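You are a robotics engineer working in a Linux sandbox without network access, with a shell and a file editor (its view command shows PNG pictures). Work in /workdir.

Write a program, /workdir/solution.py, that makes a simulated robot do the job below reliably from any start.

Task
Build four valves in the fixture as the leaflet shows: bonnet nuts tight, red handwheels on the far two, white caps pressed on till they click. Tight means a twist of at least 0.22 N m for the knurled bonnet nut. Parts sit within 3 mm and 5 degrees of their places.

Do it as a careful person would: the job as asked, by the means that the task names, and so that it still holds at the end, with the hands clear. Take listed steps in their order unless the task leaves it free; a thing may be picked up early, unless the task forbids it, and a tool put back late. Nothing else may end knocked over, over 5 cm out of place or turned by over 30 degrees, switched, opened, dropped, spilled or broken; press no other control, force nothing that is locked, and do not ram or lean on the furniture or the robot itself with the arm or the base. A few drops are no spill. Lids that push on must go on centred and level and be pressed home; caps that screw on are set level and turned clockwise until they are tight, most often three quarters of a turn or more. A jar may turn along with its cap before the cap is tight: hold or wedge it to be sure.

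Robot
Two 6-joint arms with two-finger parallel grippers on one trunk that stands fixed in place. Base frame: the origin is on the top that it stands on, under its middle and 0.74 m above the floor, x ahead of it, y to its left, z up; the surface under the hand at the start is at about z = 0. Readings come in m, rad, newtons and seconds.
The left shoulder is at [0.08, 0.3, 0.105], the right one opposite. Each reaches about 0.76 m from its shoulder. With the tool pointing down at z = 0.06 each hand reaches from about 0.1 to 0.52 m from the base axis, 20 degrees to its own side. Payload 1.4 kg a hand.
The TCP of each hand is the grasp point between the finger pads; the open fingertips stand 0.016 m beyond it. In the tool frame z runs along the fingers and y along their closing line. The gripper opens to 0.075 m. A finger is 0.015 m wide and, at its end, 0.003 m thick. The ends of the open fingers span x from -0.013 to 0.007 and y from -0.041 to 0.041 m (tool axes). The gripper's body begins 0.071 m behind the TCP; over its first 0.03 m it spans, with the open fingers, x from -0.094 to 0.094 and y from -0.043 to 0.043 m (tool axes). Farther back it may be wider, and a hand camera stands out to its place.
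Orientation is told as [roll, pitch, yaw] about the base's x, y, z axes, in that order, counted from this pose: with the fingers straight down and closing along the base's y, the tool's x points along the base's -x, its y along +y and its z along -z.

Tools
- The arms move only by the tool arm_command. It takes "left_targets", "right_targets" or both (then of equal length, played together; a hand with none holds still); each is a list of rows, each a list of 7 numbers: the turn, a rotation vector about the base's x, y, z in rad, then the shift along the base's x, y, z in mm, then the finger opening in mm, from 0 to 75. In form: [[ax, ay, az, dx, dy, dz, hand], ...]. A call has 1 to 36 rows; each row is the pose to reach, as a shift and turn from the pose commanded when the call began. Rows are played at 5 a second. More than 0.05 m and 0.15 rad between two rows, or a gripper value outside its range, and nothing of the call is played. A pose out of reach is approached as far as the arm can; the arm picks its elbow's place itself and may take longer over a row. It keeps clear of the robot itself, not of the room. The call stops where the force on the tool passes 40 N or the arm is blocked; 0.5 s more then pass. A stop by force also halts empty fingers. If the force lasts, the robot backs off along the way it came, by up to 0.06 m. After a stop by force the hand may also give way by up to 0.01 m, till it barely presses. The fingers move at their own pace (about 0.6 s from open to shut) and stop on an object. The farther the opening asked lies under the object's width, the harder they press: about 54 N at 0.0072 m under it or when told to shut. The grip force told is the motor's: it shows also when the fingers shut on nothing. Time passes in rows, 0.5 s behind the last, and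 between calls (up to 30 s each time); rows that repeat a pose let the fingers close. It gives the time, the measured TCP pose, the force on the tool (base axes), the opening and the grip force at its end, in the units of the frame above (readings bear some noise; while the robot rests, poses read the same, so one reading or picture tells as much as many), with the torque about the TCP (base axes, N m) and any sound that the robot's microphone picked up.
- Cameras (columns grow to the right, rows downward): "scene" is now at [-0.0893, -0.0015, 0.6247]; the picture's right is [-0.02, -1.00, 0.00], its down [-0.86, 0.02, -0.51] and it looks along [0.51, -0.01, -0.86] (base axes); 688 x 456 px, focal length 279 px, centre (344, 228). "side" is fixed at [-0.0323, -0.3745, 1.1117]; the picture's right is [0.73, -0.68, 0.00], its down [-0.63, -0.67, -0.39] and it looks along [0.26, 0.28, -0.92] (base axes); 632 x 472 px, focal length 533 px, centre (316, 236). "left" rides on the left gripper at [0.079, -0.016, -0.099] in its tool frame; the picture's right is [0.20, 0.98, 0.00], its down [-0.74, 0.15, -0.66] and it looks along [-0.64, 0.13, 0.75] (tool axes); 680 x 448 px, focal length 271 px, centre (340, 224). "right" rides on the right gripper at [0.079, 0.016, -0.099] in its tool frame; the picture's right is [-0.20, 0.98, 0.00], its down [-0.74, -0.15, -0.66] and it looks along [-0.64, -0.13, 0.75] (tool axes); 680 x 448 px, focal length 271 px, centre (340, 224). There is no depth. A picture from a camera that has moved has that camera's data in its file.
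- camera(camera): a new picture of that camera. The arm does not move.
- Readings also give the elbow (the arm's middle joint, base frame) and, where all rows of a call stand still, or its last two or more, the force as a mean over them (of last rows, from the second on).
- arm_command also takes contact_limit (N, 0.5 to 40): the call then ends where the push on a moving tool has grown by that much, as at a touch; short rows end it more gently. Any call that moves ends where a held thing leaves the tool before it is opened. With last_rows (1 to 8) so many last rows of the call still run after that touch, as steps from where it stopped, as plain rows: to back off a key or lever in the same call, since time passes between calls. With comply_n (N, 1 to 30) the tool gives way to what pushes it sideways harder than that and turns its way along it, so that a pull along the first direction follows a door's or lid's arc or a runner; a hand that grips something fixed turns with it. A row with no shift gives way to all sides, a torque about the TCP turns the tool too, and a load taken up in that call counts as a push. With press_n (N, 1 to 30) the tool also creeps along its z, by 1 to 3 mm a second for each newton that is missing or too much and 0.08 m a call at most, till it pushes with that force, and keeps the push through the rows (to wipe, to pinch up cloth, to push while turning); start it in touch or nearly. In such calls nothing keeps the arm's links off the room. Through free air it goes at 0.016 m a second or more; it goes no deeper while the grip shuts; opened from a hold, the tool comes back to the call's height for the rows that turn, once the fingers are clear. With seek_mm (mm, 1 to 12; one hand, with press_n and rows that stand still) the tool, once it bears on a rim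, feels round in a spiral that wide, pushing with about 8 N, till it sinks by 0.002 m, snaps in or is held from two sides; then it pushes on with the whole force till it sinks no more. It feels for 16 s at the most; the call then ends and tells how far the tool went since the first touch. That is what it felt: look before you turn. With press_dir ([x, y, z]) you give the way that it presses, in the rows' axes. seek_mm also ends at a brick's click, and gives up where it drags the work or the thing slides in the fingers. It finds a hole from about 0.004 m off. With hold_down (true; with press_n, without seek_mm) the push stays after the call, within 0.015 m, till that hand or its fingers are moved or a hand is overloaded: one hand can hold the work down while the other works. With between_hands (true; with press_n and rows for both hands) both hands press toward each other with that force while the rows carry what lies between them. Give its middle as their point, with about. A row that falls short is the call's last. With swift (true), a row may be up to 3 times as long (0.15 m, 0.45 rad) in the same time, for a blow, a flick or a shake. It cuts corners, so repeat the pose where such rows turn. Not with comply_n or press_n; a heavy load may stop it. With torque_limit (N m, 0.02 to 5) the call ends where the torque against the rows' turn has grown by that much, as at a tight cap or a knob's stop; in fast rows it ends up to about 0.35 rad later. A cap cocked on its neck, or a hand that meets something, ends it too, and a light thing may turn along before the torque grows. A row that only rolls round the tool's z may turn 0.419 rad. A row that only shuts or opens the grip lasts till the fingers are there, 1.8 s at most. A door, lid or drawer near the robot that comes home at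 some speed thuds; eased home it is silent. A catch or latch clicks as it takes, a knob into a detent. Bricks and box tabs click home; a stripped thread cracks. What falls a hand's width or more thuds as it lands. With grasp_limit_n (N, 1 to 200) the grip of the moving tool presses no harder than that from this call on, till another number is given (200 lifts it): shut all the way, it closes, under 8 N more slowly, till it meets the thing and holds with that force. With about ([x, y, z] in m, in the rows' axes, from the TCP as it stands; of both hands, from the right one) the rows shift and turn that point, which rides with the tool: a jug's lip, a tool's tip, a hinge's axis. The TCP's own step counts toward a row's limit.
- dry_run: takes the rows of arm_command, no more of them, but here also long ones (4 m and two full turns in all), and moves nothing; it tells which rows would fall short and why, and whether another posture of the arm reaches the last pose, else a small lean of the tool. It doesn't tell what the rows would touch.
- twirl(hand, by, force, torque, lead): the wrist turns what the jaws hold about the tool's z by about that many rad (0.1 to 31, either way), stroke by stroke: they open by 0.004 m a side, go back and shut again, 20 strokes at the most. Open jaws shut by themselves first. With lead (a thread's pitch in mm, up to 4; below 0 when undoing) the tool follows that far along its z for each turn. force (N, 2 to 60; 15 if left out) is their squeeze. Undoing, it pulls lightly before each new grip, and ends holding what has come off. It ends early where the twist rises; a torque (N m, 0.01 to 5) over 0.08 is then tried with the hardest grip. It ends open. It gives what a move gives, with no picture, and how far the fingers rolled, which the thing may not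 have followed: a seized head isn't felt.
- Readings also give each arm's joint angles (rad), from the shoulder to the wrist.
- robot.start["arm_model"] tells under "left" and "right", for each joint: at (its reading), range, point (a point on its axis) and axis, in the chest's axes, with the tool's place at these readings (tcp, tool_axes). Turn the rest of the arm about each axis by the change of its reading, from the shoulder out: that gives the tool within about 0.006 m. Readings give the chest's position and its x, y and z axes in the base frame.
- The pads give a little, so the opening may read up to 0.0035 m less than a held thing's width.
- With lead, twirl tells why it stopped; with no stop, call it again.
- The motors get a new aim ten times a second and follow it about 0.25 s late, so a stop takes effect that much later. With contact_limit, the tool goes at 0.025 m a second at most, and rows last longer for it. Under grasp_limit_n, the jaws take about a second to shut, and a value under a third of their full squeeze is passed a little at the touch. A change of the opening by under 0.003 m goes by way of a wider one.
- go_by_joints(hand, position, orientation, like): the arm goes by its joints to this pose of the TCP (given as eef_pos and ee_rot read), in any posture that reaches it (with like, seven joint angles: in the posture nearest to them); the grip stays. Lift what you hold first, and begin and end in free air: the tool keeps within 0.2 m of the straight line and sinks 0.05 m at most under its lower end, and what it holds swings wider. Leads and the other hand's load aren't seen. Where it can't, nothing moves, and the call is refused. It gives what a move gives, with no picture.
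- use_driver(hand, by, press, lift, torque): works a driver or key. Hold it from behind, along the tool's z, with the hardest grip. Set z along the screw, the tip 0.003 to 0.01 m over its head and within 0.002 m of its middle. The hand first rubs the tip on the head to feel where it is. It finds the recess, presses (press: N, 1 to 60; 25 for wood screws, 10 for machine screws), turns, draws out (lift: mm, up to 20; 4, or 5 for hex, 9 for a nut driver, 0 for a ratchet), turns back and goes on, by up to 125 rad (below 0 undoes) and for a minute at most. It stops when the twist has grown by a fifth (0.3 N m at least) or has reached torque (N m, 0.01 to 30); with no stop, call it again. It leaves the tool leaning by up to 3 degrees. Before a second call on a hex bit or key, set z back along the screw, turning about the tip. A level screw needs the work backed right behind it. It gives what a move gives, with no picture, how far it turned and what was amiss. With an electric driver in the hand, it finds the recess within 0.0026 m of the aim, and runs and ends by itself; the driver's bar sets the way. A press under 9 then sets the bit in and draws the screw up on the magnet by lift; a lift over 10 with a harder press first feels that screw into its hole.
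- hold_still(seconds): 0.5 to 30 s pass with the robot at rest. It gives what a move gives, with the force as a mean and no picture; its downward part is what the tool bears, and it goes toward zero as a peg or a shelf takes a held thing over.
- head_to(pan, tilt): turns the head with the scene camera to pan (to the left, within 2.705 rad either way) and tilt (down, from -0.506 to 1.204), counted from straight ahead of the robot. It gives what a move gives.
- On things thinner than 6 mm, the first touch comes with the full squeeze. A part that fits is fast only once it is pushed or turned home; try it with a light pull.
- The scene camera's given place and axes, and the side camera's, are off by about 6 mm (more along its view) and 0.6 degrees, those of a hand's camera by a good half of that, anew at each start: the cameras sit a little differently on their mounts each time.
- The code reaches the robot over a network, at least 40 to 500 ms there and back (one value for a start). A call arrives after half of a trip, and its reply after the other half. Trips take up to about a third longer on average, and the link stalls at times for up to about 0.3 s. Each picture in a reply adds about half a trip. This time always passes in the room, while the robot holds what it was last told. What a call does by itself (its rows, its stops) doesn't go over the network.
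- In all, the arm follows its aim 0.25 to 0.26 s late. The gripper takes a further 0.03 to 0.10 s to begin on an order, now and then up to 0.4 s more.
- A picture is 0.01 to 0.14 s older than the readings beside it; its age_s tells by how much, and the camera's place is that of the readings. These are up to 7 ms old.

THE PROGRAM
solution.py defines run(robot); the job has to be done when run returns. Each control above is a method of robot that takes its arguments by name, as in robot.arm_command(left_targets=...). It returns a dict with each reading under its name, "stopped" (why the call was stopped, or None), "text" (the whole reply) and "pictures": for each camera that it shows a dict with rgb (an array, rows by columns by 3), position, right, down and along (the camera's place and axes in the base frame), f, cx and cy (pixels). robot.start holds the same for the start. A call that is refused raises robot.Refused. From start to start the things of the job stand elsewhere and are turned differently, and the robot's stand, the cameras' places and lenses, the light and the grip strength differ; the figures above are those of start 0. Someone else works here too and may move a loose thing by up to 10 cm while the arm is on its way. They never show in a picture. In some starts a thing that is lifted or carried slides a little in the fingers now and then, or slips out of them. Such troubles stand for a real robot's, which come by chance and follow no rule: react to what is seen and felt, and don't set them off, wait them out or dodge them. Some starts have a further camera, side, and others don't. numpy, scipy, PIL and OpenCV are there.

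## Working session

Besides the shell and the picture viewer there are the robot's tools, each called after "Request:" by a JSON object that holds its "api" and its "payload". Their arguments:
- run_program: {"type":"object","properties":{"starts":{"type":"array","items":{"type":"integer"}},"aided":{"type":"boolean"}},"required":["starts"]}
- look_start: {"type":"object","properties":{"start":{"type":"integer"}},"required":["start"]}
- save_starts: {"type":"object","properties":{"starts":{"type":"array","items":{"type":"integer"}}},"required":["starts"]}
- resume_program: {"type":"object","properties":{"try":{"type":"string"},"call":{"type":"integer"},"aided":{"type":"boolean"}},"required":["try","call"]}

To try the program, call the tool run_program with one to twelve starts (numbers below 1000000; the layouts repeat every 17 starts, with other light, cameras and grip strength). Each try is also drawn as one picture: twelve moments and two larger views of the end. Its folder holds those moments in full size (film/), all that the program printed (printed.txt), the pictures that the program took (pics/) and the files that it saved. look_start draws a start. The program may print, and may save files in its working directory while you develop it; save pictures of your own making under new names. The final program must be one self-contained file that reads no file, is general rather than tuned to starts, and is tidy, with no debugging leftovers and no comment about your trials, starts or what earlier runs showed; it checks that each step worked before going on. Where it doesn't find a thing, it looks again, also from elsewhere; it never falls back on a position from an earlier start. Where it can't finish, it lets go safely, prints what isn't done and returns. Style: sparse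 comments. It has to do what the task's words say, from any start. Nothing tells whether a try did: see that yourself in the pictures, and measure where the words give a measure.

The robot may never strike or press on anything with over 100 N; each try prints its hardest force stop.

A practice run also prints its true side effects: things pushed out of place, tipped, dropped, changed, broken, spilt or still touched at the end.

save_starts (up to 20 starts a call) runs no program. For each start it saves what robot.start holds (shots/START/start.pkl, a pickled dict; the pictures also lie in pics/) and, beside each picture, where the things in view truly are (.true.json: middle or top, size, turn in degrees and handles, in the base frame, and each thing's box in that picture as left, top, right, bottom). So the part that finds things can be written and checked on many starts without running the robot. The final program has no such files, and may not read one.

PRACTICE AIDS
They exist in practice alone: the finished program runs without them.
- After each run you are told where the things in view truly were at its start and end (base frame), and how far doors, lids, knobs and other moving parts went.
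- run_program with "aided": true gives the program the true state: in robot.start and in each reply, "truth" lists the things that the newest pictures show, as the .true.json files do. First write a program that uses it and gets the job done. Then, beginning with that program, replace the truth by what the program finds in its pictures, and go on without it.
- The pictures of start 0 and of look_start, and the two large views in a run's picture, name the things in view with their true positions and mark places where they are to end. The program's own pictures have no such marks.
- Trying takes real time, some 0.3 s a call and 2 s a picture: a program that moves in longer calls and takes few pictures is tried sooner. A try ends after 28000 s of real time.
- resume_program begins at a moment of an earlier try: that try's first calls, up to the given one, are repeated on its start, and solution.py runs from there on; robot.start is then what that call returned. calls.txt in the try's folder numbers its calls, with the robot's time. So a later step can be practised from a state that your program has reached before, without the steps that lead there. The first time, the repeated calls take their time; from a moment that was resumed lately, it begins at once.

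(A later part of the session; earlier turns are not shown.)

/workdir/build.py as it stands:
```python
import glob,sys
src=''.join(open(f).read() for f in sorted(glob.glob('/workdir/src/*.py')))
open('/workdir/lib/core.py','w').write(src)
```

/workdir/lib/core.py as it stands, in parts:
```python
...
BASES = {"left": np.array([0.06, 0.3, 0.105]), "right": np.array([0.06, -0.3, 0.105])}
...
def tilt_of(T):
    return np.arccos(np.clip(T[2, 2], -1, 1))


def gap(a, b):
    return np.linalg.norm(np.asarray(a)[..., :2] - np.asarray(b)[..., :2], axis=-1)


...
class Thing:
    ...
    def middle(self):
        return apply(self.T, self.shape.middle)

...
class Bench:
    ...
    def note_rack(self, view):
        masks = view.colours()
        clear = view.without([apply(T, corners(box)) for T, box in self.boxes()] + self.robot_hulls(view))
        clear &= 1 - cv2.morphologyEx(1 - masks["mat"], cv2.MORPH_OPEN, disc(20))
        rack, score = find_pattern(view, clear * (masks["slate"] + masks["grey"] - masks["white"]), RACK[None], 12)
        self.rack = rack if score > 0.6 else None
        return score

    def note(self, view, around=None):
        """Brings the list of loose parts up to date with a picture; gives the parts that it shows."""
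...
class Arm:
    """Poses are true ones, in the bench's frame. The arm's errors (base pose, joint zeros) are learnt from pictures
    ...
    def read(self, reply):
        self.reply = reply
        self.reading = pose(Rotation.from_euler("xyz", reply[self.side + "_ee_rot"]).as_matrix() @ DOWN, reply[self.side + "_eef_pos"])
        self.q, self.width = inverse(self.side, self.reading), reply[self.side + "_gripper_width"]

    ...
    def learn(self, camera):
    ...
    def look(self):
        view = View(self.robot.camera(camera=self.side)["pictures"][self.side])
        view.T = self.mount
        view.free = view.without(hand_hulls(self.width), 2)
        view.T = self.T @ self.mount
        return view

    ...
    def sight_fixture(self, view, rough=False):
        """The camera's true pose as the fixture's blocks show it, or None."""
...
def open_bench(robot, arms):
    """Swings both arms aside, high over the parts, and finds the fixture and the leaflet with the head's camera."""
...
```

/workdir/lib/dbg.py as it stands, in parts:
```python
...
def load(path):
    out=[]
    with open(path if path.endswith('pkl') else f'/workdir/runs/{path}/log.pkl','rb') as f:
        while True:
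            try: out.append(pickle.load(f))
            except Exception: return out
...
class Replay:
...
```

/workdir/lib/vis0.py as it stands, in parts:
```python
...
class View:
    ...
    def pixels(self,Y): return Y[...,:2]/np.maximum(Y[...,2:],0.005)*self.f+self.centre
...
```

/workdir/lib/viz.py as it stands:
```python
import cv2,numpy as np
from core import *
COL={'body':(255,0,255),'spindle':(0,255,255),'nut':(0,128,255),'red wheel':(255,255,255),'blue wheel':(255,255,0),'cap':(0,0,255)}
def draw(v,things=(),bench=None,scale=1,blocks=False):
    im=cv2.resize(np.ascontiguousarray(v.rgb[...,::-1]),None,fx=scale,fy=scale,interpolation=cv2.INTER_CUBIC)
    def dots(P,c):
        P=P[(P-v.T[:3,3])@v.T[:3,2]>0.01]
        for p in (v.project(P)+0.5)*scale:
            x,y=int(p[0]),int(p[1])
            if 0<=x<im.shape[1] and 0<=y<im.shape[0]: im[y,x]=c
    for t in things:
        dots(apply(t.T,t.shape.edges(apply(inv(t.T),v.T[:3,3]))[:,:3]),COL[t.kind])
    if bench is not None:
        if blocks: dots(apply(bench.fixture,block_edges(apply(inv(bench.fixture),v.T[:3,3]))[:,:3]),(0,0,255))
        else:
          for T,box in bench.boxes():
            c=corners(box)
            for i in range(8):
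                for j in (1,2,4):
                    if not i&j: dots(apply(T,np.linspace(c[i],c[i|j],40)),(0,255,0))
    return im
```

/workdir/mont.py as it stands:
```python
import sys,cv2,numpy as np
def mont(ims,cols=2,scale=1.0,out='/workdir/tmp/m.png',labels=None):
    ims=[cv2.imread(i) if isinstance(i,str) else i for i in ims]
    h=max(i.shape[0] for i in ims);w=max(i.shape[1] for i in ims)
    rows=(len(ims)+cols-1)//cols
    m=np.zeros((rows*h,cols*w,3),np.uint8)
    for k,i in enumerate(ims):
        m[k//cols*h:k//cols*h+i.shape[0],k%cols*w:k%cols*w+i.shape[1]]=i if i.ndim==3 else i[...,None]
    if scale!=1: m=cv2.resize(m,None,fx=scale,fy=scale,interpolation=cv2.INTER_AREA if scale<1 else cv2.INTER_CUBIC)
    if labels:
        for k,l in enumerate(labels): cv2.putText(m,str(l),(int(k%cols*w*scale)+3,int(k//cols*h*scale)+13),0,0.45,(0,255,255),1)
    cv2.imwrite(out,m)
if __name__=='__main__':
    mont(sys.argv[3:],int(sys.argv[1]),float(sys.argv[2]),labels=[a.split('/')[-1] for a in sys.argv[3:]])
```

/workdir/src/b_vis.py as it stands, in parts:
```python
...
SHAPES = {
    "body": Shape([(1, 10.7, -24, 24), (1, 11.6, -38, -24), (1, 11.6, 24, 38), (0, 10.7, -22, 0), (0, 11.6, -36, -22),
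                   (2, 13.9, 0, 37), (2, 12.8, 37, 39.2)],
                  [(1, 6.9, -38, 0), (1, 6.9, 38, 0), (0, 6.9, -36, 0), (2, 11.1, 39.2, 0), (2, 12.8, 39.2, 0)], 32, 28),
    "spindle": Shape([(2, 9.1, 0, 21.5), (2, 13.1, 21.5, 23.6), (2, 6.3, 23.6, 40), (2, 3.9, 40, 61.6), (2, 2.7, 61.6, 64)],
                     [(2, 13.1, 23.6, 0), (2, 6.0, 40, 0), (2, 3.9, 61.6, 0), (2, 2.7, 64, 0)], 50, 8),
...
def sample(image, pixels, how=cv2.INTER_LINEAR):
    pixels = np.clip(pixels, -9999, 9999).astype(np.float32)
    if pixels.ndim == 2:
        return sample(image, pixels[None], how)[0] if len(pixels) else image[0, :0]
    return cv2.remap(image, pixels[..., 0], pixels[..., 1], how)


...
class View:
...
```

Request:
{"api": "run_program", "payload": {"starts": [0,1,3,6,8,10,13,16], "aided": true}}

```text
start 0: the program crashed; ended at 97 s after 64 calls; force stops 0; side effects: none; picture: runs/006_start0/film.png
truly, at the start (base frame, m): nickel-plated valve body middle [0.154, 0.183, 0.025], turned 84.0 degrees; valve spindle middle [0.23, 0.155, 0.032], turned -124.0 degrees; red handwheel middle [0.504, -0.164, 0.007], turned -139.0 degrees; nickel-plated valve body middle [0.507, 0.026, 0.025], turned -171.0 degrees; valve spindle middle [0.149, -0.073, 0.032], turned 61.0 degrees; red handwheel middle [0.428, -0.568, 0.007], turned 162.0 degrees; nickel-plated valve body middle [0.215, -0.239, 0.025], turned 51.0 degrees; valve spindle middle [0.305, 0.235, 0.032], turned 175.0 degrees; blue handwheel middle [0.407, -0.482, 0.007], turned -148.0 degrees; nickel-plated valve body middle [0.561, -0.4, 0.025], turned 163.0 degrees; valve spindle middle [0.432, 0.195, 0.032], turned -13.0 degrees; blue handwheel middle [0.473, -0.246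, 0.007], turned 26.0 degrees; knurled bonnet nut middle [0.149, -0.138, 0.009], turned -115.0 degrees; white spindle cap middle [0.341, 0.38, 0.007], turned 129.0 degrees; knurled bonnet nut middle [0.351, -0.222, 0.009], turned 127.0 degrees; white spindle cap middle [0.141, 0.283, 0.007], turned 174.0 degrees
truly, at the end (base frame, m): nickel-plated valve body middle [0.154, 0.183, 0.025], turned 84.0 degrees; valve spindle middle [0.23, 0.155, 0.032], turned -124.0 degrees; red handwheel middle [0.504, -0.164, 0.007], turned -139.0 degrees; nickel-plated valve body middle [0.507, 0.026, 0.025], turned -171.0 degrees; valve spindle middle [0.149, -0.073, 0.032], turned 61.0 degrees; red handwheel middle [0.428, -0.568, 0.007], turned 162.0 degrees; nickel-plated valve body middle [0.215, -0.239, 0.025], turned 51.0 degrees; valve spindle middle [0.305, 0.235, 0.032], turned 175.0 degrees; blue handwheel middle [0.407, -0.482, 0.007], turned -148.0 degrees; nickel-plated valve body middle [0.561, -0.4, 0.025], turned 163.0 degrees; valve spindle middle [0.432, 0.195, 0.032], turned -13.0 degrees; blue handwheel middle [0.473, -0.246, 0.007], turned 26.0 degrees; knurled bonnet nut middle [0.149, -0.138, 0.009], turned -115.0 degrees; white spindle cap middle [0.341, 0.38, 0.007], turned 129.0 degrees; knurled bonnet nut middle [0.351, -0.222, 0.009], turned 127.0 degrees; white spindle cap middle [0.141, 0.283, 0.007], turned 174.0 degrees
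Traceback (most recent call last):
  File "solution.py", line 11, in run
    calibrate(a); sweep(a)
                  ~~~~~^^^
  File "/workdir/lib/core.py", line 902, in sweep
    arm.bench.note(arm.look())
    ~~~~~~~~~~~~~~^^^^^^^^^^^^
  File "/workdir/lib/core.py", line 568, in note
    for thing in self.parts_in(view, hue, masks, bare if hue == "grey" else clear, around)]
                 ~~~~~~~~~~~~~^^^^^^^^^^^^^^^^^^^^^^^^^^^^^^^^^^^^^^^^^^^^^^^^^^^^^^^^^^^^
  File "/workdir/lib/core.py", line 588, in parts_in
    thing = identify(view, kinds, blob, origin, free)
  File "/workdir/lib/core.py", line 479, in identify
    T, share = sharpen(view, SHAPES[kind], T, free) if pixel < 0.0015 else (T, 0.55)
               ~~~~~~~^^^^^^^^^^^^^^^^^^^^^^^^^^^^^
  File "/workdir/lib/core.py", line 465, in sharpen
    start, _ = best_shift(view, shape.edges, T, grid(0.003 + 2 * pixel, 1.2 * pixel), free)
               ~~~~~~~~~~^^^^^^^^^^^^^^^^^^^^^^^^^^^^^^^^^^^^^^^^^^^^^^^^^^^^^^^^^^^^^^^^^^
  File "/workdir/lib/core.py", line 339, in best_shift
    points, _, normals, signs = shown_edges(view, edges, T, np.ones_like(free))
                                ~~~~~~~~~~~^^^^^^^^^^^^^^^^^^^^^^^^^^^^^^^^^^^^
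  File "/workdir/lib/core.py", line 333, in shown_edges
    keep = sample(free, pixels, cv2.INTER_NEAREST) > 0
           ~~~~~~^^^^^^^^^^^^^^^^^^^^^^^^^^^^^^^^^
  File "/workdir/lib/core.py", line 259, in sample
    return sample(image, pixels[None], how)[0]
           ~~~~~~^^^^^^^^^^^^^^^^^^^^^^^^^^
  File "/workdir/lib/core.py", line 260, in sample
    return cv2.remap(image, pixels[..., 0], pixels[..., 1], how)
           ~~~~~~~~~^^^^^^^^^^^^^^^^^^^^^^^^^^^^^^^^^^^^^^^^^^^^
cv2.error: OpenCV(4.12.0) /io/opencv/modules/imgproc/src/imgwarp.cpp:1703: error: (-215:Assertion failed) !_map1.empty() in function 'remap'

start 1: the program crashed; ended at 46 s after 34 calls; force stops 0; side effects: none; picture: runs/006_start1/film.png
truly, at the start (base frame, m): nickel-plated valve body middle [0.484, 0.385, 0.025], turned -83.0 degrees; valve spindle middle [0.22, 0.519, 0.032], turned -30.0 degrees; red handwheel middle [0.324, -0.056, 0.007], turned 78.0 degrees; nickel-plated valve body middle [0.411, -0.028, 0.025], turned -99.0 degrees; valve spindle middle [0.411, 0.34, 0.032], turned -153.0 degrees; red handwheel middle [0.503, -0.23, 0.007], turned 5.0 degrees; nickel-plated valve body middle [0.065, 0.112, 0.025], turned -145.0 degrees; valve spindle middle [0.22, 0.395, 0.032], turned 97.0 degrees; blue handwheel middle [0.427, -0.331, 0.007], turned 127.0 degrees; nickel-plated valve body middle [0.027, -0.15, 0.025], turned 105.0 degrees; valve spindle middle [0.279, 0.539, 0.032], turned 68.0 degrees; blue handwheel middle [0.427, -0.164, 0.007], turned -68.0 degrees; knurled bonnet nut middle [0.209, -0.143, 0.009], turned 146.0 degrees; white spindle cap middle [0.36, 0.517, 0.007], turned -34.0 degrees; knurled bonnet nut middle [0.091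, -0.051, 0.009], turned -114.0 degrees; white spindle cap middle [0.401, 0.226, 0.007], turned 88.0 degrees
truly, at the end (base frame, m): nickel-plated valve body middle [0.484, 0.385, 0.025], turned -83.0 degrees; valve spindle middle [0.22, 0.519, 0.032], turned -30.0 degrees; red handwheel middle [0.324, -0.056, 0.007], turned 78.0 degrees; nickel-plated valve body middle [0.411, -0.028, 0.025], turned -99.0 degrees; valve spindle middle [0.411, 0.34, 0.032], turned -153.0 degrees; red handwheel middle [0.503, -0.23, 0.007], turned 5.0 degrees; nickel-plated valve body middle [0.065, 0.112, 0.025], turned -145.0 degrees; valve spindle middle [0.22, 0.395, 0.032], turned 97.0 degrees; blue handwheel middle [0.427, -0.331, 0.007], turned 127.0 degrees; nickel-plated valve body middle [0.027, -0.15, 0.025], turned 105.0 degrees; valve spindle middle [0.279, 0.539, 0.032], turned 68.0 degrees; blue handwheel middle [0.427, -0.164, 0.007], turned -68.0 degrees; knurled bonnet nut middle [0.209, -0.143, 0.009], turned 146.0 degrees; white spindle cap middle [0.36, 0.517, 0.007], turned -34.0 degrees; knurled bonnet nut middle [0.091, -0.051, 0.009], turned -114.0 degrees; white spindle cap middle [0.401, 0.226, 0.007], turned 88.0 degrees
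Traceback (most recent call last):
  File "solution.py", line 11, in run
    calibrate(a); sweep(a)
                  ~~~~~^^^
  File "/workdir/lib/core.py", line 902, in sweep
    arm.bench.note(arm.look())
    ~~~~~~~~~~~~~~^^^^^^^^^^^^
  File "/workdir/lib/core.py", line 568, in note
    for thing in self.parts_in(view, hue, masks, bare if hue == "grey" else clear, around)]
                 ~~~~~~~~~~~~~^^^^^^^^^^^^^^^^^^^^^^^^^^^^^^^^^^^^^^^^^^^^^^^^^^^^^^^^^^^^
  File "/workdir/lib/core.py", line 588, in parts_in
    thing = identify(view, kinds, blob, origin, free)
  File "/workdir/lib/core.py", line 479, in identify
    T, share = sharpen(view, SHAPES[kind], T, free) if pixel < 0.0015 else (T, 0.55)
               ~~~~~~~^^^^^^^^^^^^^^^^^^^^^^^^^^^^^
  File "/workdir/lib/core.py", line 465, in sharpen
    start, _ = best_shift(view, shape.edges, T, grid(0.003 + 2 * pixel, 1.2 * pixel), free)
               ~~~~~~~~~~^^^^^^^^^^^^^^^^^^^^^^^^^^^^^^^^^^^^^^^^^^^^^^^^^^^^^^^^^^^^^^^^^^
  File "/workdir/lib/core.py", line 339, in best_shift
    points, _, normals, signs = shown_edges(view, edges, T, np.ones_like(free))
                                ~~~~~~~~~~~^^^^^^^^^^^^^^^^^^^^^^^^^^^^^^^^^^^^
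  File "/workdir/lib/core.py", line 333, in shown_edges
    keep = sample(free, pixels, cv2.INTER_NEAREST) > 0
           ~~~~~~^^^^^^^^^^^^^^^^^^^^^^^^^^^^^^^^^
  File "/workdir/lib/core.py", line 259, in sample
    return sample(image, pixels[None], how)[0]
           ~~~~~~^^^^^^^^^^^^^^^^^^^^^^^^^^
  File "/workdir/lib/core.py", line 260, in sample
    return cv2.remap(image, pixels[..., 0], pixels[..., 1], how)
           ~~~~~~~~~^^^^^^^^^^^^^^^^^^^^^^^^^^^^^^^^^^^^^^^^^^^^
cv2.error: OpenCV(4.12.0) /io/opencv/modules/imgproc/src/imgwarp.cpp:1703: error: (-215:Assertion failed) !_map1.empty() in function 'remap'

start 3: the program crashed; ended at 87 s after 58 calls; force stops 0; side effects: none; picture: runs/006_start3/film.png
truly, at the start (base frame, m): nickel-plated valve body middle [0.169, 0.116, 0.025], turned -71.0 degrees; valve spindle middle [0.213, 0.204, 0.032], turned -11.0 degrees; red handwheel middle [0.465, 0.005, 0.007], turned 54.0 degrees; nickel-plated valve body middle [0.481, 0.335, 0.025], turned -169.0 degrees; red handwheel middle [0.308, -0.329, 0.007], turned -5.0 degrees; nickel-plated valve body middle [0.306, -0.161, 0.025], turned -15.0 degrees; valve spindle middle [0.136, 0.178, 0.015], turned -115.0 degrees; blue handwheel middle [0.437, -0.351, 0.007], turned -51.0 degrees; nickel-plated valve body middle [0.156, -0.005, 0.025], turned 163.0 degrees; valve spindle middle [0.434, 0.206, 0.032], turned 106.0 degrees; blue handwheel middle [0.414, -0.226, 0.007], turned -36.0 degrees; knurled bonnet nut middle [0.513, -0.156, 0.009], turned -9.0 degrees; white spindle cap middle [0.469, 0.445, 0.007], turned -37.0 degrees; knurled bonnet nut middle [0.152, -0.173, 0.009], turned 154.0 degrees; white spindle cap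 middle [0.437, 0.096, 0.007], turned 164.0 degrees; knurled bonnet nut middle [0.301, -0.252, 0.009], turned -98.0 degrees
truly, at the end (base frame, m): nickel-plated valve body middle [0.169, 0.116, 0.025], turned -71.0 degrees; valve spindle middle [0.213, 0.204, 0.032], turned -11.0 degrees; red handwheel middle [0.465, 0.005, 0.007], turned 54.0 degrees; nickel-plated valve body middle [0.481, 0.335, 0.025], turned -169.0 degrees; valve spindle middle [0.199, 0.372, 0.032], turned -134.0 degrees; red handwheel middle [0.308, -0.329, 0.007], turned -5.0 degrees; nickel-plated valve body middle [0.306, -0.161, 0.025], turned -15.0 degrees; valve spindle middle [0.136, 0.178, 0.015], turned -115.0 degrees; blue handwheel middle [0.437, -0.351, 0.007], turned -51.0 degrees; nickel-plated valve body middle [0.156, -0.005, 0.025], turned 163.0 degrees; valve spindle middle [0.434, 0.206, 0.032], turned 106.0 degrees; blue handwheel middle [0.414, -0.226, 0.007], turned -36.0 degrees; knurled bonnet nut middle [0.513, -0.156, 0.009], turned -9.0 degrees; white spindle cap middle [0.469, 0.445, 0.007], turned -37.0 degrees; knurled bonnet nut middle [0.152, -0.173, 0.009], turned 154.0 degrees; white spindle cap middle [0.437, 0.096, 0.007], turned 164.0 degrees
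Traceback (most recent call last):
  File "solution.py", line 11, in run
    calibrate(a); sweep(a)
                  ~~~~~^^^
  File "/workdir/lib/core.py", line 902, in sweep
    arm.bench.note(arm.look())
    ~~~~~~~~~~~~~~^^^^^^^^^^^^
  File "/workdir/lib/core.py", line 568, in note
    for thing in self.parts_in(view, hue, masks, bare if hue == "grey" else clear, around)]
                 ~~~~~~~~~~~~~^^^^^^^^^^^^^^^^^^^^^^^^^^^^^^^^^^^^^^^^^^^^^^^^^^^^^^^^^^^^
  File "/workdir/lib/core.py", line 588, in parts_in
    thing = identify(view, kinds, blob, origin, free)
  File "/workdir/lib/core.py", line 479, in identify
    T, share = sharpen(view, SHAPES[kind], T, free) if pixel < 0.0015 else (T, 0.55)
               ~~~~~~~^^^^^^^^^^^^^^^^^^^^^^^^^^^^^
  File "/workdir/lib/core.py", line 465, in sharpen
    start, _ = best_shift(view, shape.edges, T, grid(0.003 + 2 * pixel, 1.2 * pixel), free)
               ~~~~~~~~~~^^^^^^^^^^^^^^^^^^^^^^^^^^^^^^^^^^^^^^^^^^^^^^^^^^^^^^^^^^^^^^^^^^
  File "/workdir/lib/core.py", line 339, in best_shift
    points, _, normals, signs = shown_edges(view, edges, T, np.ones_like(free))
                                ~~~~~~~~~~~^^^^^^^^^^^^^^^^^^^^^^^^^^^^^^^^^^^^
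  File "/workdir/lib/core.py", line 333, in shown_edges
    keep = sample(free, pixels, cv2.INTER_NEAREST) > 0
           ~~~~~~^^^^^^^^^^^^^^^^^^^^^^^^^^^^^^^^^
  File "/workdir/lib/core.py", line 259, in sample
    return sample(image, pixels[None], how)[0]
           ~~~~~~^^^^^^^^^^^^^^^^^^^^^^^^^^
  File "/workdir/lib/core.py", line 260, in sample
    return cv2.remap(image, pixels[..., 0], pixels[..., 1], how)
           ~~~~~~~~~^^^^^^^^^^^^^^^^^^^^^^^^^^^^^^^^^^^^^^^^^^^^
cv2.error: OpenCV(4.12.0) /io/opencv/modules/imgproc/src/imgwarp.cpp:1703: error: (-215:Assertion failed) !_map1.empty() in function 'remap'

start 6: the program crashed; ended at 101 s after 61 calls; force stops 0; side effects: none; picture: runs/006_start6/film.png
truly, at the start (base frame, m): nickel-plated valve body middle [0.246, 0.432, 0.025], turned -155.0 degrees; valve spindle middle [0.227, 0.164, 0.032], turned -36.0 degrees; red handwheel middle [0.386, -0.119, 0.007], turned -114.0 degrees; nickel-plated valve body middle [0.548, 0.313, 0.025], turned 110.0 degrees; valve spindle middle [0.431, 0.479, 0.032], turned -94.0 degrees; red handwheel middle [0.363, -0.218, 0.007], turned -78.0 degrees; nickel-plated valve body middle [0.22, -0.141, 0.025], turned 101.0 degrees; valve spindle middle [0.446, 0.29, 0.032], turned 0.0 degrees; blue handwheel middle [0.627, -0.369, 0.007], turned 31.0 degrees; nickel-plated valve body middle [0.125, 0.06, 0.025], turned 5.0 degrees; valve spindle middle [0.263, 0.216, 0.032], turned 82.0 degrees; blue handwheel middle [0.464, -0.201, 0.007], turned -68.0 degrees; knurled bonnet nut middle [0.512, -0.131, 0.009], turned 19.0 degrees; white spindle cap middle [0.451, 0.332, 0.007], turned -149.0 degrees; knurled bonnet nut middle [0.478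, 0.096, 0.009], turned 15.0 degrees; white spindle cap middle [0.517, 0.212, 0.007], turned -6.0 degrees
truly, at the end (base frame, m): nickel-plated valve body middle [0.246, 0.432, 0.025], turned -155.0 degrees; valve spindle middle [0.227, 0.164, 0.032], turned -36.0 degrees; red handwheel middle [0.386, -0.119, 0.007], turned -114.0 degrees; nickel-plated valve body middle [0.548, 0.313, 0.025], turned 110.0 degrees; valve spindle middle [0.431, 0.479, 0.032], turned -94.0 degrees; red handwheel middle [0.363, -0.218, 0.007], turned -78.0 degrees; nickel-plated valve body middle [0.22, -0.141, 0.025], turned 101.0 degrees; valve spindle middle [0.446, 0.29, 0.032], turned 0.0 degrees; blue handwheel middle [0.627, -0.369, 0.007], turned 31.0 degrees; nickel-plated valve body middle [0.125, 0.06, 0.025], turned 5.0 degrees; valve spindle middle [0.263, 0.216, 0.032], turned 82.0 degrees; blue handwheel middle [0.464, -0.201, 0.007], turned -68.0 degrees; knurled bonnet nut middle [0.512, -0.131, 0.009], turned 19.0 degrees; white spindle cap middle [0.451, 0.332, 0.007], turned -149.0 degrees; knurled bonnet nut middle [0.478, 0.096, 0.009], turned 15.0 degrees; white spindle cap middle [0.517, 0.212, 0.007], turned -6.0 degrees
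Traceback (most recent call last):
  File "solution.py", line 11, in run
    calibrate(a); sweep(a)
                  ~~~~~^^^
  File "/workdir/lib/core.py", line 902, in sweep
    arm.bench.note(arm.look())
    ~~~~~~~~~~~~~~^^^^^^^^^^^^
  File "/workdir/lib/core.py", line 568, in note
    for thing in self.parts_in(view, hue, masks, bare if hue == "grey" else clear, around)]
                 ~~~~~~~~~~~~~^^^^^^^^^^^^^^^^^^^^^^^^^^^^^^^^^^^^^^^^^^^^^^^^^^^^^^^^^^^^
  File "/workdir/lib/core.py", line 588, in parts_in
    thing = identify(view, kinds, blob, origin, free)
  File "/workdir/lib/core.py", line 479, in identify
    T, share = sharpen(view, SHAPES[kind], T, free) if pixel < 0.0015 else (T, 0.55)
               ~~~~~~~^^^^^^^^^^^^^^^^^^^^^^^^^^^^^
  File "/workdir/lib/core.py", line 465, in sharpen
    start, _ = best_shift(view, shape.edges, T, grid(0.003 + 2 * pixel, 1.2 * pixel), free)
               ~~~~~~~~~~^^^^^^^^^^^^^^^^^^^^^^^^^^^^^^^^^^^^^^^^^^^^^^^^^^^^^^^^^^^^^^^^^^
  File "/workdir/lib/core.py", line 339, in best_shift
    points, _, normals, signs = shown_edges(view, edges, T, np.ones_like(free))
                                ~~~~~~~~~~~^^^^^^^^^^^^^^^^^^^^^^^^^^^^^^^^^^^^
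  File "/workdir/lib/core.py", line 333, in shown_edges
    keep = sample(free, pixels, cv2.INTER_NEAREST) > 0
           ~~~~~~^^^^^^^^^^^^^^^^^^^^^^^^^^^^^^^^^
  File "/workdir/lib/core.py", line 259, in sample
    return sample(image, pixels[None], how)[0]
           ~~~~~~^^^^^^^^^^^^^^^^^^^^^^^^^^
  File "/workdir/lib/core.py", line 260, in sample
    return cv2.remap(image, pixels[..., 0], pixels[..., 1], how)
           ~~~~~~~~~^^^^^^^^^^^^^^^^^^^^^^^^^^^^^^^^^^^^^^^^^^^^
cv2.error: OpenCV(4.12.0) /io/opencv/modules/imgproc/src/imgwarp.cpp:1703: error: (-215:Assertion failed) !_map1.empty() in function 'remap'

start 8: the program ran to its end; ended at 156 s after 116 calls; force stops 0; side effects: none; picture: runs/006_start8/film.png
truly, at the start (base frame, m): nickel-plated valve body middle [0.14, 0.43, 0.025], turned 28.0 degrees; valve spindle middle [0.502, 0.334, 0.032], turned 140.0 degrees; red handwheel middle [0.444, 0.016, 0.007], turned 13.0 degrees; nickel-plated valve body middle [0.17, 0.313, 0.025], turned -166.0 degrees; valve spindle middle [0.49, 0.45, 0.032], turned -157.0 degrees; red handwheel middle [0.384, -0.28, 0.007], turned -134.0 degrees; nickel-plated valve body middle [0.219, -0.218, 0.025], turned 147.0 degrees; valve spindle middle [0.457, 0.148, 0.032], turned 56.0 degrees; blue handwheel middle [0.567, -0.317, 0.007], turned 140.0 degrees; nickel-plated valve body middle [0.18, -0.046, 0.025], turned -69.0 degrees; valve spindle middle [0.455, 0.199, 0.032], turned -119.0 degrees; blue handwheel middle [0.512, -0.066, 0.007], turned -50.0 degrees; knurled bonnet nut middle [0.129, 0.124, 0.009], turned -5.0 degrees; white spindle cap middle [0.189, 0.239, 0.007], turned -7.0 degrees; knurled bonnet nut middle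 [0.599, -0.134, 0.009], turned -125.0 degrees; white spindle cap middle [0.52, 0.179, 0.007], turned 17.0 degrees
truly, at the end (base frame, m): nickel-plated valve body middle [0.14, 0.43, 0.025], turned 28.0 degrees; valve spindle middle [0.502, 0.334, 0.032], turned 140.0 degrees; red handwheel middle [0.444, 0.016, 0.007], turned 13.0 degrees; nickel-plated valve body middle [0.17, 0.313, 0.025], turned -166.0 degrees; valve spindle middle [0.49, 0.45, 0.032], turned -157.0 degrees; red handwheel middle [0.384, -0.28, 0.007], turned -134.0 degrees; nickel-plated valve body middle [0.219, -0.218, 0.025], turned 147.0 degrees; valve spindle middle [0.457, 0.148, 0.032], turned 56.0 degrees; blue handwheel middle [0.567, -0.317, 0.007], turned 140.0 degrees; nickel-plated valve body middle [0.18, -0.046, 0.025], turned -69.0 degrees; valve spindle middle [0.455, 0.199, 0.032], turned -119.0 degrees; blue handwheel middle [0.512, -0.066, 0.007], turned -50.0 degrees; knurled bonnet nut middle [0.129, 0.124, 0.009], turned -5.0 degrees; white spindle cap middle [0.189, 0.239, 0.007], turned -7.0 degrees; knurled bonnet nut middle [0.599, -0.134, 0.009], turned -125.0 degrees; white spindle cap middle [0.52, 0.179, 0.007], turned 17.0 degrees
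70 [0.3258 0.1485] True True [3, 6, 4, 2, 2, 5] 197 7

start 10: the program crashed; ended at 38 s after 26 calls; force stops 0; side effects: none; picture: runs/006_start10/film.png
truly, at the start (base frame, m): nickel-plated valve body middle [0.153, 0.04, 0.025], turned 96.0 degrees; valve spindle middle [0.401, 0.153, 0.032], turned 66.0 degrees; red handwheel middle [0.405, -0.41, 0.007], turned 153.0 degrees; nickel-plated valve body middle [0.491, 0.072, 0.025], turned -35.0 degrees; valve spindle middle [0.506, -0.248, 0.032], turned -91.0 degrees; red handwheel middle [0.378, -0.684, 0.007], turned -124.0 degrees; nickel-plated valve body middle [0.155, -0.418, 0.025], turned 45.0 degrees; valve spindle middle [0.229, 0.191, 0.032], turned -97.0 degrees; blue handwheel middle [0.477, -0.68, 0.007], turned -104.0 degrees; nickel-plated valve body middle [0.127, -0.532, 0.025], turned -33.0 degrees; valve spindle middle [0.033, -0.14, 0.015], turned 6.0 degrees; blue handwheel middle [0.38, -0.504, 0.007], turned -131.0 degrees; knurled bonnet nut middle [0.175, -0.123, 0.009], turned -135.0 degrees; white spindle cap middle [0.258, -0.071, 0.007], turned -173.0 degrees; knurled bonnet nut middle [0.506, -0.319, 0.009], turned 120.0 degrees; white spindle cap middle [0.495, -0.129, 0.007], turned -98.0 degrees
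truly, at the end (base frame, m): nickel-plated valve body middle [0.153, 0.04, 0.025], turned 96.0 degrees; valve spindle middle [0.401, 0.153, 0.032], turned 66.0 degrees; red handwheel middle [0.405, -0.41, 0.007], turned 153.0 degrees; nickel-plated valve body middle [0.491, 0.072, 0.025], turned -35.0 degrees; valve spindle middle [0.506, -0.248, 0.032], turned -91.0 degrees; red handwheel middle [0.378, -0.684, 0.007], turned -124.0 degrees; nickel-plated valve body middle [0.155, -0.418, 0.025], turned 45.0 degrees; valve spindle middle [0.229, 0.191, 0.032], turned -97.0 degrees; blue handwheel middle [0.477, -0.68, 0.007], turned -104.0 degrees; nickel-plated valve body middle [0.127, -0.532, 0.025], turned -33.0 degrees; valve spindle middle [0.033, -0.14, 0.015], turned 6.0 degrees; blue handwheel middle [0.38, -0.504, 0.007], turned -131.0 degrees; knurled bonnet nut middle [0.175, -0.123, 0.009], turned -135.0 degrees; white spindle cap middle [0.258, -0.071, 0.007], turned -173.0 degrees; knurled bonnet nut middle [0.506, -0.319, 0.009], turned 120.0 degrees; white spindle cap middle [0.495, -0.129, 0.007], turned -98.0 degrees
Traceback (most recent call last):
  File "solution.py", line 11, in run
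    calibrate(a); sweep(a)
    ~~~~~~~~~^^^
  File "/workdir/lib/core.py", line 888, in calibrate
    arm.travel(q, 0.01)
    ~~~~~~~~~~^^^^^^^^^
  File "/workdir/lib/core.py", line 806, in travel
    raise Trouble("no clear way")
core.Trouble: no clear way

start 13: the program crashed; ended at 105 s after 62 calls; force stops 0; side effects: none; picture: runs/006_start13/film.png
truly, at the start (base frame, m): nickel-plated valve body middle [0.49, 0.286, 0.025], turned 19.0 degrees; valve spindle middle [0.413, 0.127, 0.032], turned -65.0 degrees; red handwheel middle [0.336, -0.177, 0.007], turned -176.0 degrees; nickel-plated valve body middle [0.237, 0.319, 0.025], turned -24.0 degrees; valve spindle middle [0.176, 0.411, 0.032], turned 60.0 degrees; red handwheel middle [0.168, -0.343, 0.007], turned 89.0 degrees; nickel-plated valve body middle [0.11, 0.03, 0.025], turned -29.0 degrees; valve spindle middle [0.191, 0.137, 0.032], turned -172.0 degrees; blue handwheel middle [0.346, -0.386, 0.007], turned 166.0 degrees; nickel-plated valve body middle [0.181, -0.256, 0.025], turned -49.0 degrees; valve spindle middle [0.41, 0.449, 0.032], turned 109.0 degrees; blue handwheel middle [0.485, -0.129, 0.007], turned -91.0 degrees; knurled bonnet nut middle [0.145, -0.067, 0.009], turned -61.0 degrees; white spindle cap middle [0.484, 0.4, 0.007], turned 102.0 degrees; knurled bonnet nut middle [0.17, -0.148, 0.009], turned 120.0 degrees; white spindle cap middle [0.526, 0.126, 0.007], turned 50.0 degrees
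truly, at the end (base frame, m): nickel-plated valve body middle [0.49, 0.286, 0.025], turned 19.0 degrees; valve spindle middle [0.413, 0.127, 0.032], turned -65.0 degrees; red handwheel middle [0.336, -0.177, 0.007], turned -176.0 degrees; nickel-plated valve body middle [0.237, 0.319, 0.025], turned -24.0 degrees; valve spindle middle [0.176, 0.411, 0.032], turned 60.0 degrees; red handwheel middle [0.168, -0.343, 0.007], turned 89.0 degrees; nickel-plated valve body middle [0.11, 0.03, 0.025], turned -29.0 degrees; valve spindle middle [0.191, 0.137, 0.032], turned -172.0 degrees; blue handwheel middle [0.346, -0.386, 0.007], turned 166.0 degrees; nickel-plated valve body middle [0.181, -0.256, 0.025], turned -49.0 degrees; valve spindle middle [0.41, 0.449, 0.032], turned 109.0 degrees; blue handwheel middle [0.485, -0.129, 0.007], turned -91.0 degrees; knurled bonnet nut middle [0.145, -0.067, 0.009], turned -61.0 degrees; white spindle cap middle [0.484, 0.4, 0.007], turned 102.0 degrees; knurled bonnet nut middle [0.17, -0.148, 0.009], turned 120.0 degrees; white spindle cap middle [0.526, 0.126, 0.007], turned 50.0 degrees
Traceback (most recent call last):
  File "solution.py", line 11, in run
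    calibrate(a); sweep(a)
                  ~~~~~^^^
  File "/workdir/lib/core.py", line 902, in sweep
    arm.bench.note(arm.look())
    ~~~~~~~~~~~~~~^^^^^^^^^^^^
  File "/workdir/lib/core.py", line 568, in note
    for thing in self.parts_in(view, hue, masks, bare if hue == "grey" else clear, around)]
                 ~~~~~~~~~~~~~^^^^^^^^^^^^^^^^^^^^^^^^^^^^^^^^^^^^^^^^^^^^^^^^^^^^^^^^^^^^
  File "/workdir/lib/core.py", line 588, in parts_in
    thing = identify(view, kinds, blob, origin, free)
  File "/workdir/lib/core.py", line 479, in identify
    T, share = sharpen(view, SHAPES[kind], T, free) if pixel < 0.0015 else (T, 0.55)
               ~~~~~~~^^^^^^^^^^^^^^^^^^^^^^^^^^^^^
  File "/workdir/lib/core.py", line 465, in sharpen
    start, _ = best_shift(view, shape.edges, T, grid(0.003 + 2 * pixel, 1.2 * pixel), free)
               ~~~~~~~~~~^^^^^^^^^^^^^^^^^^^^^^^^^^^^^^^^^^^^^^^^^^^^^^^^^^^^^^^^^^^^^^^^^^
  File "/workdir/lib/core.py", line 339, in best_shift
    points, _, normals, signs = shown_edges(view, edges, T, np.ones_like(free))
                                ~~~~~~~~~~~^^^^^^^^^^^^^^^^^^^^^^^^^^^^^^^^^^^^
  File "/workdir/lib/core.py", line 333, in shown_edges
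    keep = sample(free, pixels, cv2.INTER_NEAREST) > 0
           ~~~~~~^^^^^^^^^^^^^^^^^^^^^^^^^^^^^^^^^
  File "/workdir/lib/core.py", line 259, in sample
    return sample(image, pixels[None], how)[0]
           ~~~~~~^^^^^^^^^^^^^^^^^^^^^^^^^^
  File "/workdir/lib/core.py", line 260, in sample
    return cv2.remap(image, pixels[..., 0], pixels[..., 1], how)
           ~~~~~~~~~^^^^^^^^^^^^^^^^^^^^^^^^^^^^^^^^^^^^^^^^^^^^
cv2.error: OpenCV(4.12.0) /io/opencv/modules/imgproc/src/imgwarp.cpp:1703: error: (-215:Assertion failed) !_map1.empty() in function 'remap'

start 16: the program crashed; ended at 99 s after 60 calls; force stops 0; side effects: none; picture: runs/006_start16/film.png
truly, at the start (base frame, m): nickel-plated valve body middle [0.302, 0.197, 0.025], turned -2.0 degrees; valve spindle middle [0.522, 0.067, 0.032], turned 139.0 degrees; red handwheel middle [0.462, -0.244, 0.007], turned 17.0 degrees; nickel-plated valve body middle [0.145, -0.16, 0.025], turned -8.0 degrees; valve spindle middle [0.238, 0.02, 0.032], turned -10.0 degrees; red handwheel middle [0.287, -0.62, 0.007], turned -123.0 degrees; nickel-plated valve body middle [0.204, -0.333, 0.025], turned 63.0 degrees; valve spindle middle [0.277, -0.033, 0.032], turned 126.0 degrees; blue handwheel middle [0.589, -0.588, 0.007], turned -107.0 degrees; nickel-plated valve body middle [0.119, -0.451, 0.025], turned 147.0 degrees; valve spindle middle [0.42, 0.029, 0.037], turned 88.0 degrees; blue handwheel middle [0.45, -0.416, 0.007], turned -118.0 degrees; knurled bonnet nut middle [0.287, -0.409, 0.009], turned 134.0 degrees; white spindle cap middle [0.377, 0.172, 0.007], turned 24.0 degrees; knurled bonnet nut middle [0.453, -0.094, 0.009], turned -171.0 degrees; white spindle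 cap middle [0.057, 0.065, 0.007], turned 18.0 degrees
truly, at the end (base frame, m): nickel-plated valve body middle [0.302, 0.197, 0.025], turned -2.0 degrees; valve spindle middle [0.522, 0.067, 0.032], turned 139.0 degrees; red handwheel middle [0.462, -0.244, 0.007], turned 17.0 degrees; nickel-plated valve body middle [0.145, -0.16, 0.025], turned -8.0 degrees; valve spindle middle [0.238, 0.02, 0.032], turned -10.0 degrees; red handwheel middle [0.287, -0.62, 0.007], turned -123.0 degrees; nickel-plated valve body middle [0.204, -0.333, 0.025], turned 63.0 degrees; valve spindle middle [0.277, -0.033, 0.032], turned 126.0 degrees; blue handwheel middle [0.589, -0.588, 0.007], turned -107.0 degrees; nickel-plated valve body middle [0.119, -0.451, 0.025], turned 147.0 degrees; valve spindle middle [0.42, 0.029, 0.037], turned 88.0 degrees; blue handwheel middle [0.45, -0.416, 0.007], turned -118.0 degrees; knurled bonnet nut middle [0.287, -0.409, 0.009], turned 134.0 degrees; white spindle cap middle [0.377, 0.172, 0.007], turned 24.0 degrees; knurled bonnet nut middle [0.453, -0.094, 0.009], turned -171.0 degrees; white spindle cap middle [0.057, 0.065, 0.007], turned 18.0 degrees
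Traceback (most recent call last):
  File "solution.py", line 11, in run
    calibrate(a); sweep(a)
                  ~~~~~^^^
  File "/workdir/lib/core.py", line 902, in sweep
    arm.bench.note(arm.look())
    ~~~~~~~~~~~~~~^^^^^^^^^^^^
  File "/workdir/lib/core.py", line 568, in note
    for thing in self.parts_in(view, hue, masks, bare if hue == "grey" else clear, around)]
                 ~~~~~~~~~~~~~^^^^^^^^^^^^^^^^^^^^^^^^^^^^^^^^^^^^^^^^^^^^^^^^^^^^^^^^^^^^
  File "/workdir/lib/core.py", line 588, in parts_in
    thing = identify(view, kinds, blob, origin, free)
  File "/workdir/lib/core.py", line 479, in identify
    T, share = sharpen(view, SHAPES[kind], T, free) if pixel < 0.0015 else (T, 0.55)
               ~~~~~~~^^^^^^^^^^^^^^^^^^^^^^^^^^^^^
  File "/workdir/lib/core.py", line 465, in sharpen
    start, _ = best_shift(view, shape.edges, T, grid(0.003 + 2 * pixel, 1.2 * pixel), free)
               ~~~~~~~~~~^^^^^^^^^^^^^^^^^^^^^^^^^^^^^^^^^^^^^^^^^^^^^^^^^^^^^^^^^^^^^^^^^^
  File "/workdir/lib/core.py", line 339, in best_shift
    points, _, normals, signs = shown_edges(view, edges, T, np.ones_like(free))
                                ~~~~~~~~~~~^^^^^^^^^^^^^^^^^^^^^^^^^^^^^^^^^^^^
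  File "/workdir/lib/core.py", line 333, in shown_edges
    keep = sample(free, pixels, cv2.INTER_NEAREST) > 0
           ~~~~~~^^^^^^^^^^^^^^^^^^^^^^^^^^^^^^^^^
  File "/workdir/lib/core.py", line 259, in sample
    return sample(image, pixels[None], how)[0]
           ~~~~~~^^^^^^^^^^^^^^^^^^^^^^^^^^
  File "/workdir/lib/core.py", line 260, in sample
    return cv2.remap(image, pixels[..., 0], pixels[..., 1], how)
           ~~~~~~~~~^^^^^^^^^^^^^^^^^^^^^^^^^^^^^^^^^^^^^^^^^^^^
cv2.error: OpenCV(4.12.0) /io/opencv/modules/imgproc/src/imgwarp.cpp:1703: error: (-215:Assertion failed) !_map1.empty() in function 'remap'
```

```bash
cd /workdir && python3 - <<'EOF'
p='src/b_vis.py'; s=open(p).read()
s=s.replace('''        return sample(image, pixels[None], how)[0]
''','''        return sample(image, pixels[None], how)[0] if len(pixels) else image[0, :0]
''')
open(p,'w').write(s)
EOF
python3 build.py
cat > tmp/t3.py <<'EOF'
import sys; sys.path[:0]=['/workdir/lib','/workdir']
from dbg import *
from core import *
from viz import *
from mont import mont
NAMES={'nickel-plated valve body':'body','valve spindle':'spindle','red handwheel':'red wheel','blue handwheel':'blue wheel','knurled bonnet nut':'nut','white spindle cap':'cap'}
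def survey(run):
    L=load(run); r=Replay(L)
    arms=[Arm(r,s) for s in BASES]; b=open_bench(r,arms); views=[]
    sc=Bench.note_rack(b,View(L[r.n][2]['pictures']['scene'])) if b.rack is None else 1
    for n in range(r.n+1,min(len(L),72)):
        name,kw,o=L[n]
        if name=='arm_command':
            for a in arms: a.read(o)
        if name=='camera':
            if kw['camera']=='scene': v=View(o['pictures']['scene'])
            else:
                a=arms[kw['camera']=='right']; r.n=n-1; v=a.look()
                if abs(a.q[1:]-a.rest[1:]).max()>0.08:
                    c=a.sight_fixture(v,True)
                    if c is not None: a.learn(c)
                    else: print('  no sight',n)
                    continue
            s=b.note(v); views.append((n,v,[Thing(t.kind,t.T,t.merit) for t in s]))
    return L,b,views,sc
if __name__=='__main__':
  for st in sys.argv[1:]:
    L,b,views,sc=survey('006_start'+st)
    tr=L[0][2]['truth']
    if isinstance(tr,dict): tr=sum(tr.values(),[])
    T=[(NAMES[t['name']],np.array(t['middle'])) for t in tr if t['name'] in NAMES]
    print(st,'rack',round(sc,2),b.leaflet is not None,[sum(t.kind==k for t in b.loose) for k in SHAPES])
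    for k,p in T:
        if not any(t.kind==k and gap(t.middle,p)<0.03 for t in b.loose): print('   missed',k,p)
    for t in b.loose:
        if not any(t.kind==k and gap(t.middle,p)<0.03 for k,p in T) and (t.kind not in('cap','nut')) or not t.upright: print('   extra',t.kind,t.middle.round(3),round(t.merit,2),round(tilt_of(t.T),2))
    pickle.dump((b,[(n,v.rgb,v.T,v.f,v.centre,s) for n,v,s in views]),open(f'tmp/sv{st}.pkl','wb'))
    cv2.imwrite(f'tmp/sv{st}.png',draw(views[2][1],b.loose,b))
EOF
python3 - <<'EOF'
import sys; sys.path[:0]=['/workdir/lib']
from dbg import *
L=load('006_start0'); t=L[0][2]['truth']; print(type(t), t[0] if isinstance(t,list) else [(k,v[0]) for k,v in t.items()][:1])
EOF
python3 tmp/t3.py 0 1 3 6 8 10 13 16
```

```text
<class 'list'> {'name': 'nickel-plated valve body', 'centre': [0.154, 0.183, 0.025], 'size': [0.076, 0.051, 0.051], 'yaw': 84.0, 'tilt': 0, 'foot_top_z': [0.0, 0.051]}Traceback (most recent call last):
  File "/workdir/tmp/t3.py", line 31, in <module>
    T=[(NAMES[t['name']],np.array(t['middle'])) for t in tr if t['name'] in NAMES]
                                  ~^^^^^^^^^^
KeyError: 'middle'
```

```bash
cd /workdir && sed -i "s/t\['middle'\]/t['centre']/" tmp/t3.py && python3 tmp/t3.py 0 1 3 6 8 10 13 16; python3 mont.py 3 0.75 tmp/sv{0,1,3,6,8,10,13,16}.png
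```

```text
0 rack 0.39 True [4, 4, 4, 2, 3, 4]
   extra body [0.515 0.026 0.015] 0.44 1.5
   extra blue wheel [ 0.297 -0.866  0.022] 0.29 1.57
1 rack 1 True [3, 3, 4, 2, 2, 6]
   missed body [0.484 0.385 0.025]
   missed spindle [0.22  0.519 0.032]
   missed spindle [0.279 0.539 0.032]
   extra cap [0.512 0.362 0.008] 0.63 1.57
   extra spindle [ 0.473 -0.083  0.015] 0.49 1.38
3 rack 1 True [4, 3, 4, 2, 2, 4]
   missed spindle [0.136 0.178 0.015]
   extra spindle [0.2   0.373 0.032] 1.13 0.0
6 rack 1 True [4, 5, 4, 2, 2, 4]
   extra spindle [0.448 0.502 0.011] 0.26 1.8
8 rack 1 True [3, 6, 4, 2, 2, 5]
   missed body [0.17  0.313 0.025]
   extra spindle [0.512 0.331 0.015] 0.62 1.38
   extra cap [0.209 0.31  0.008] 0.64 1.57
10 rack 0.48 True [2, 5, 4, 1, 2, 4]
   missed red wheel [ 0.378 -0.684  0.007]
   missed body [ 0.155 -0.418  0.025]
   missed body [ 0.127 -0.532  0.025]
   extra spindle [ 0.031 -0.137  0.015] 0.51 1.38
   extra spindle [ 0.529 -0.247  0.011] 0.41 1.8
   extra spindle [0.418 0.16  0.011] 0.45 1.8
13 rack 1 True [4, 6, 4, 2, 2, 4]
   extra spindle [0.428 0.124 0.011] 0.78 1.8
   extra spindle [0.443 0.164 0.015] 0.39 1.38
16 rack 0.35 True [2, 5, 4, 1, 2, 5]
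   missed red wheel [ 0.287 -0.62   0.007]
   missed body [ 0.204 -0.333  0.025]
   missed body [ 0.119 -0.451  0.025]
   extra nut [0.529 0.064 0.018] 0.49 1.57
   extra spindle [0.457 0.    0.015] 0.5 1.38
```

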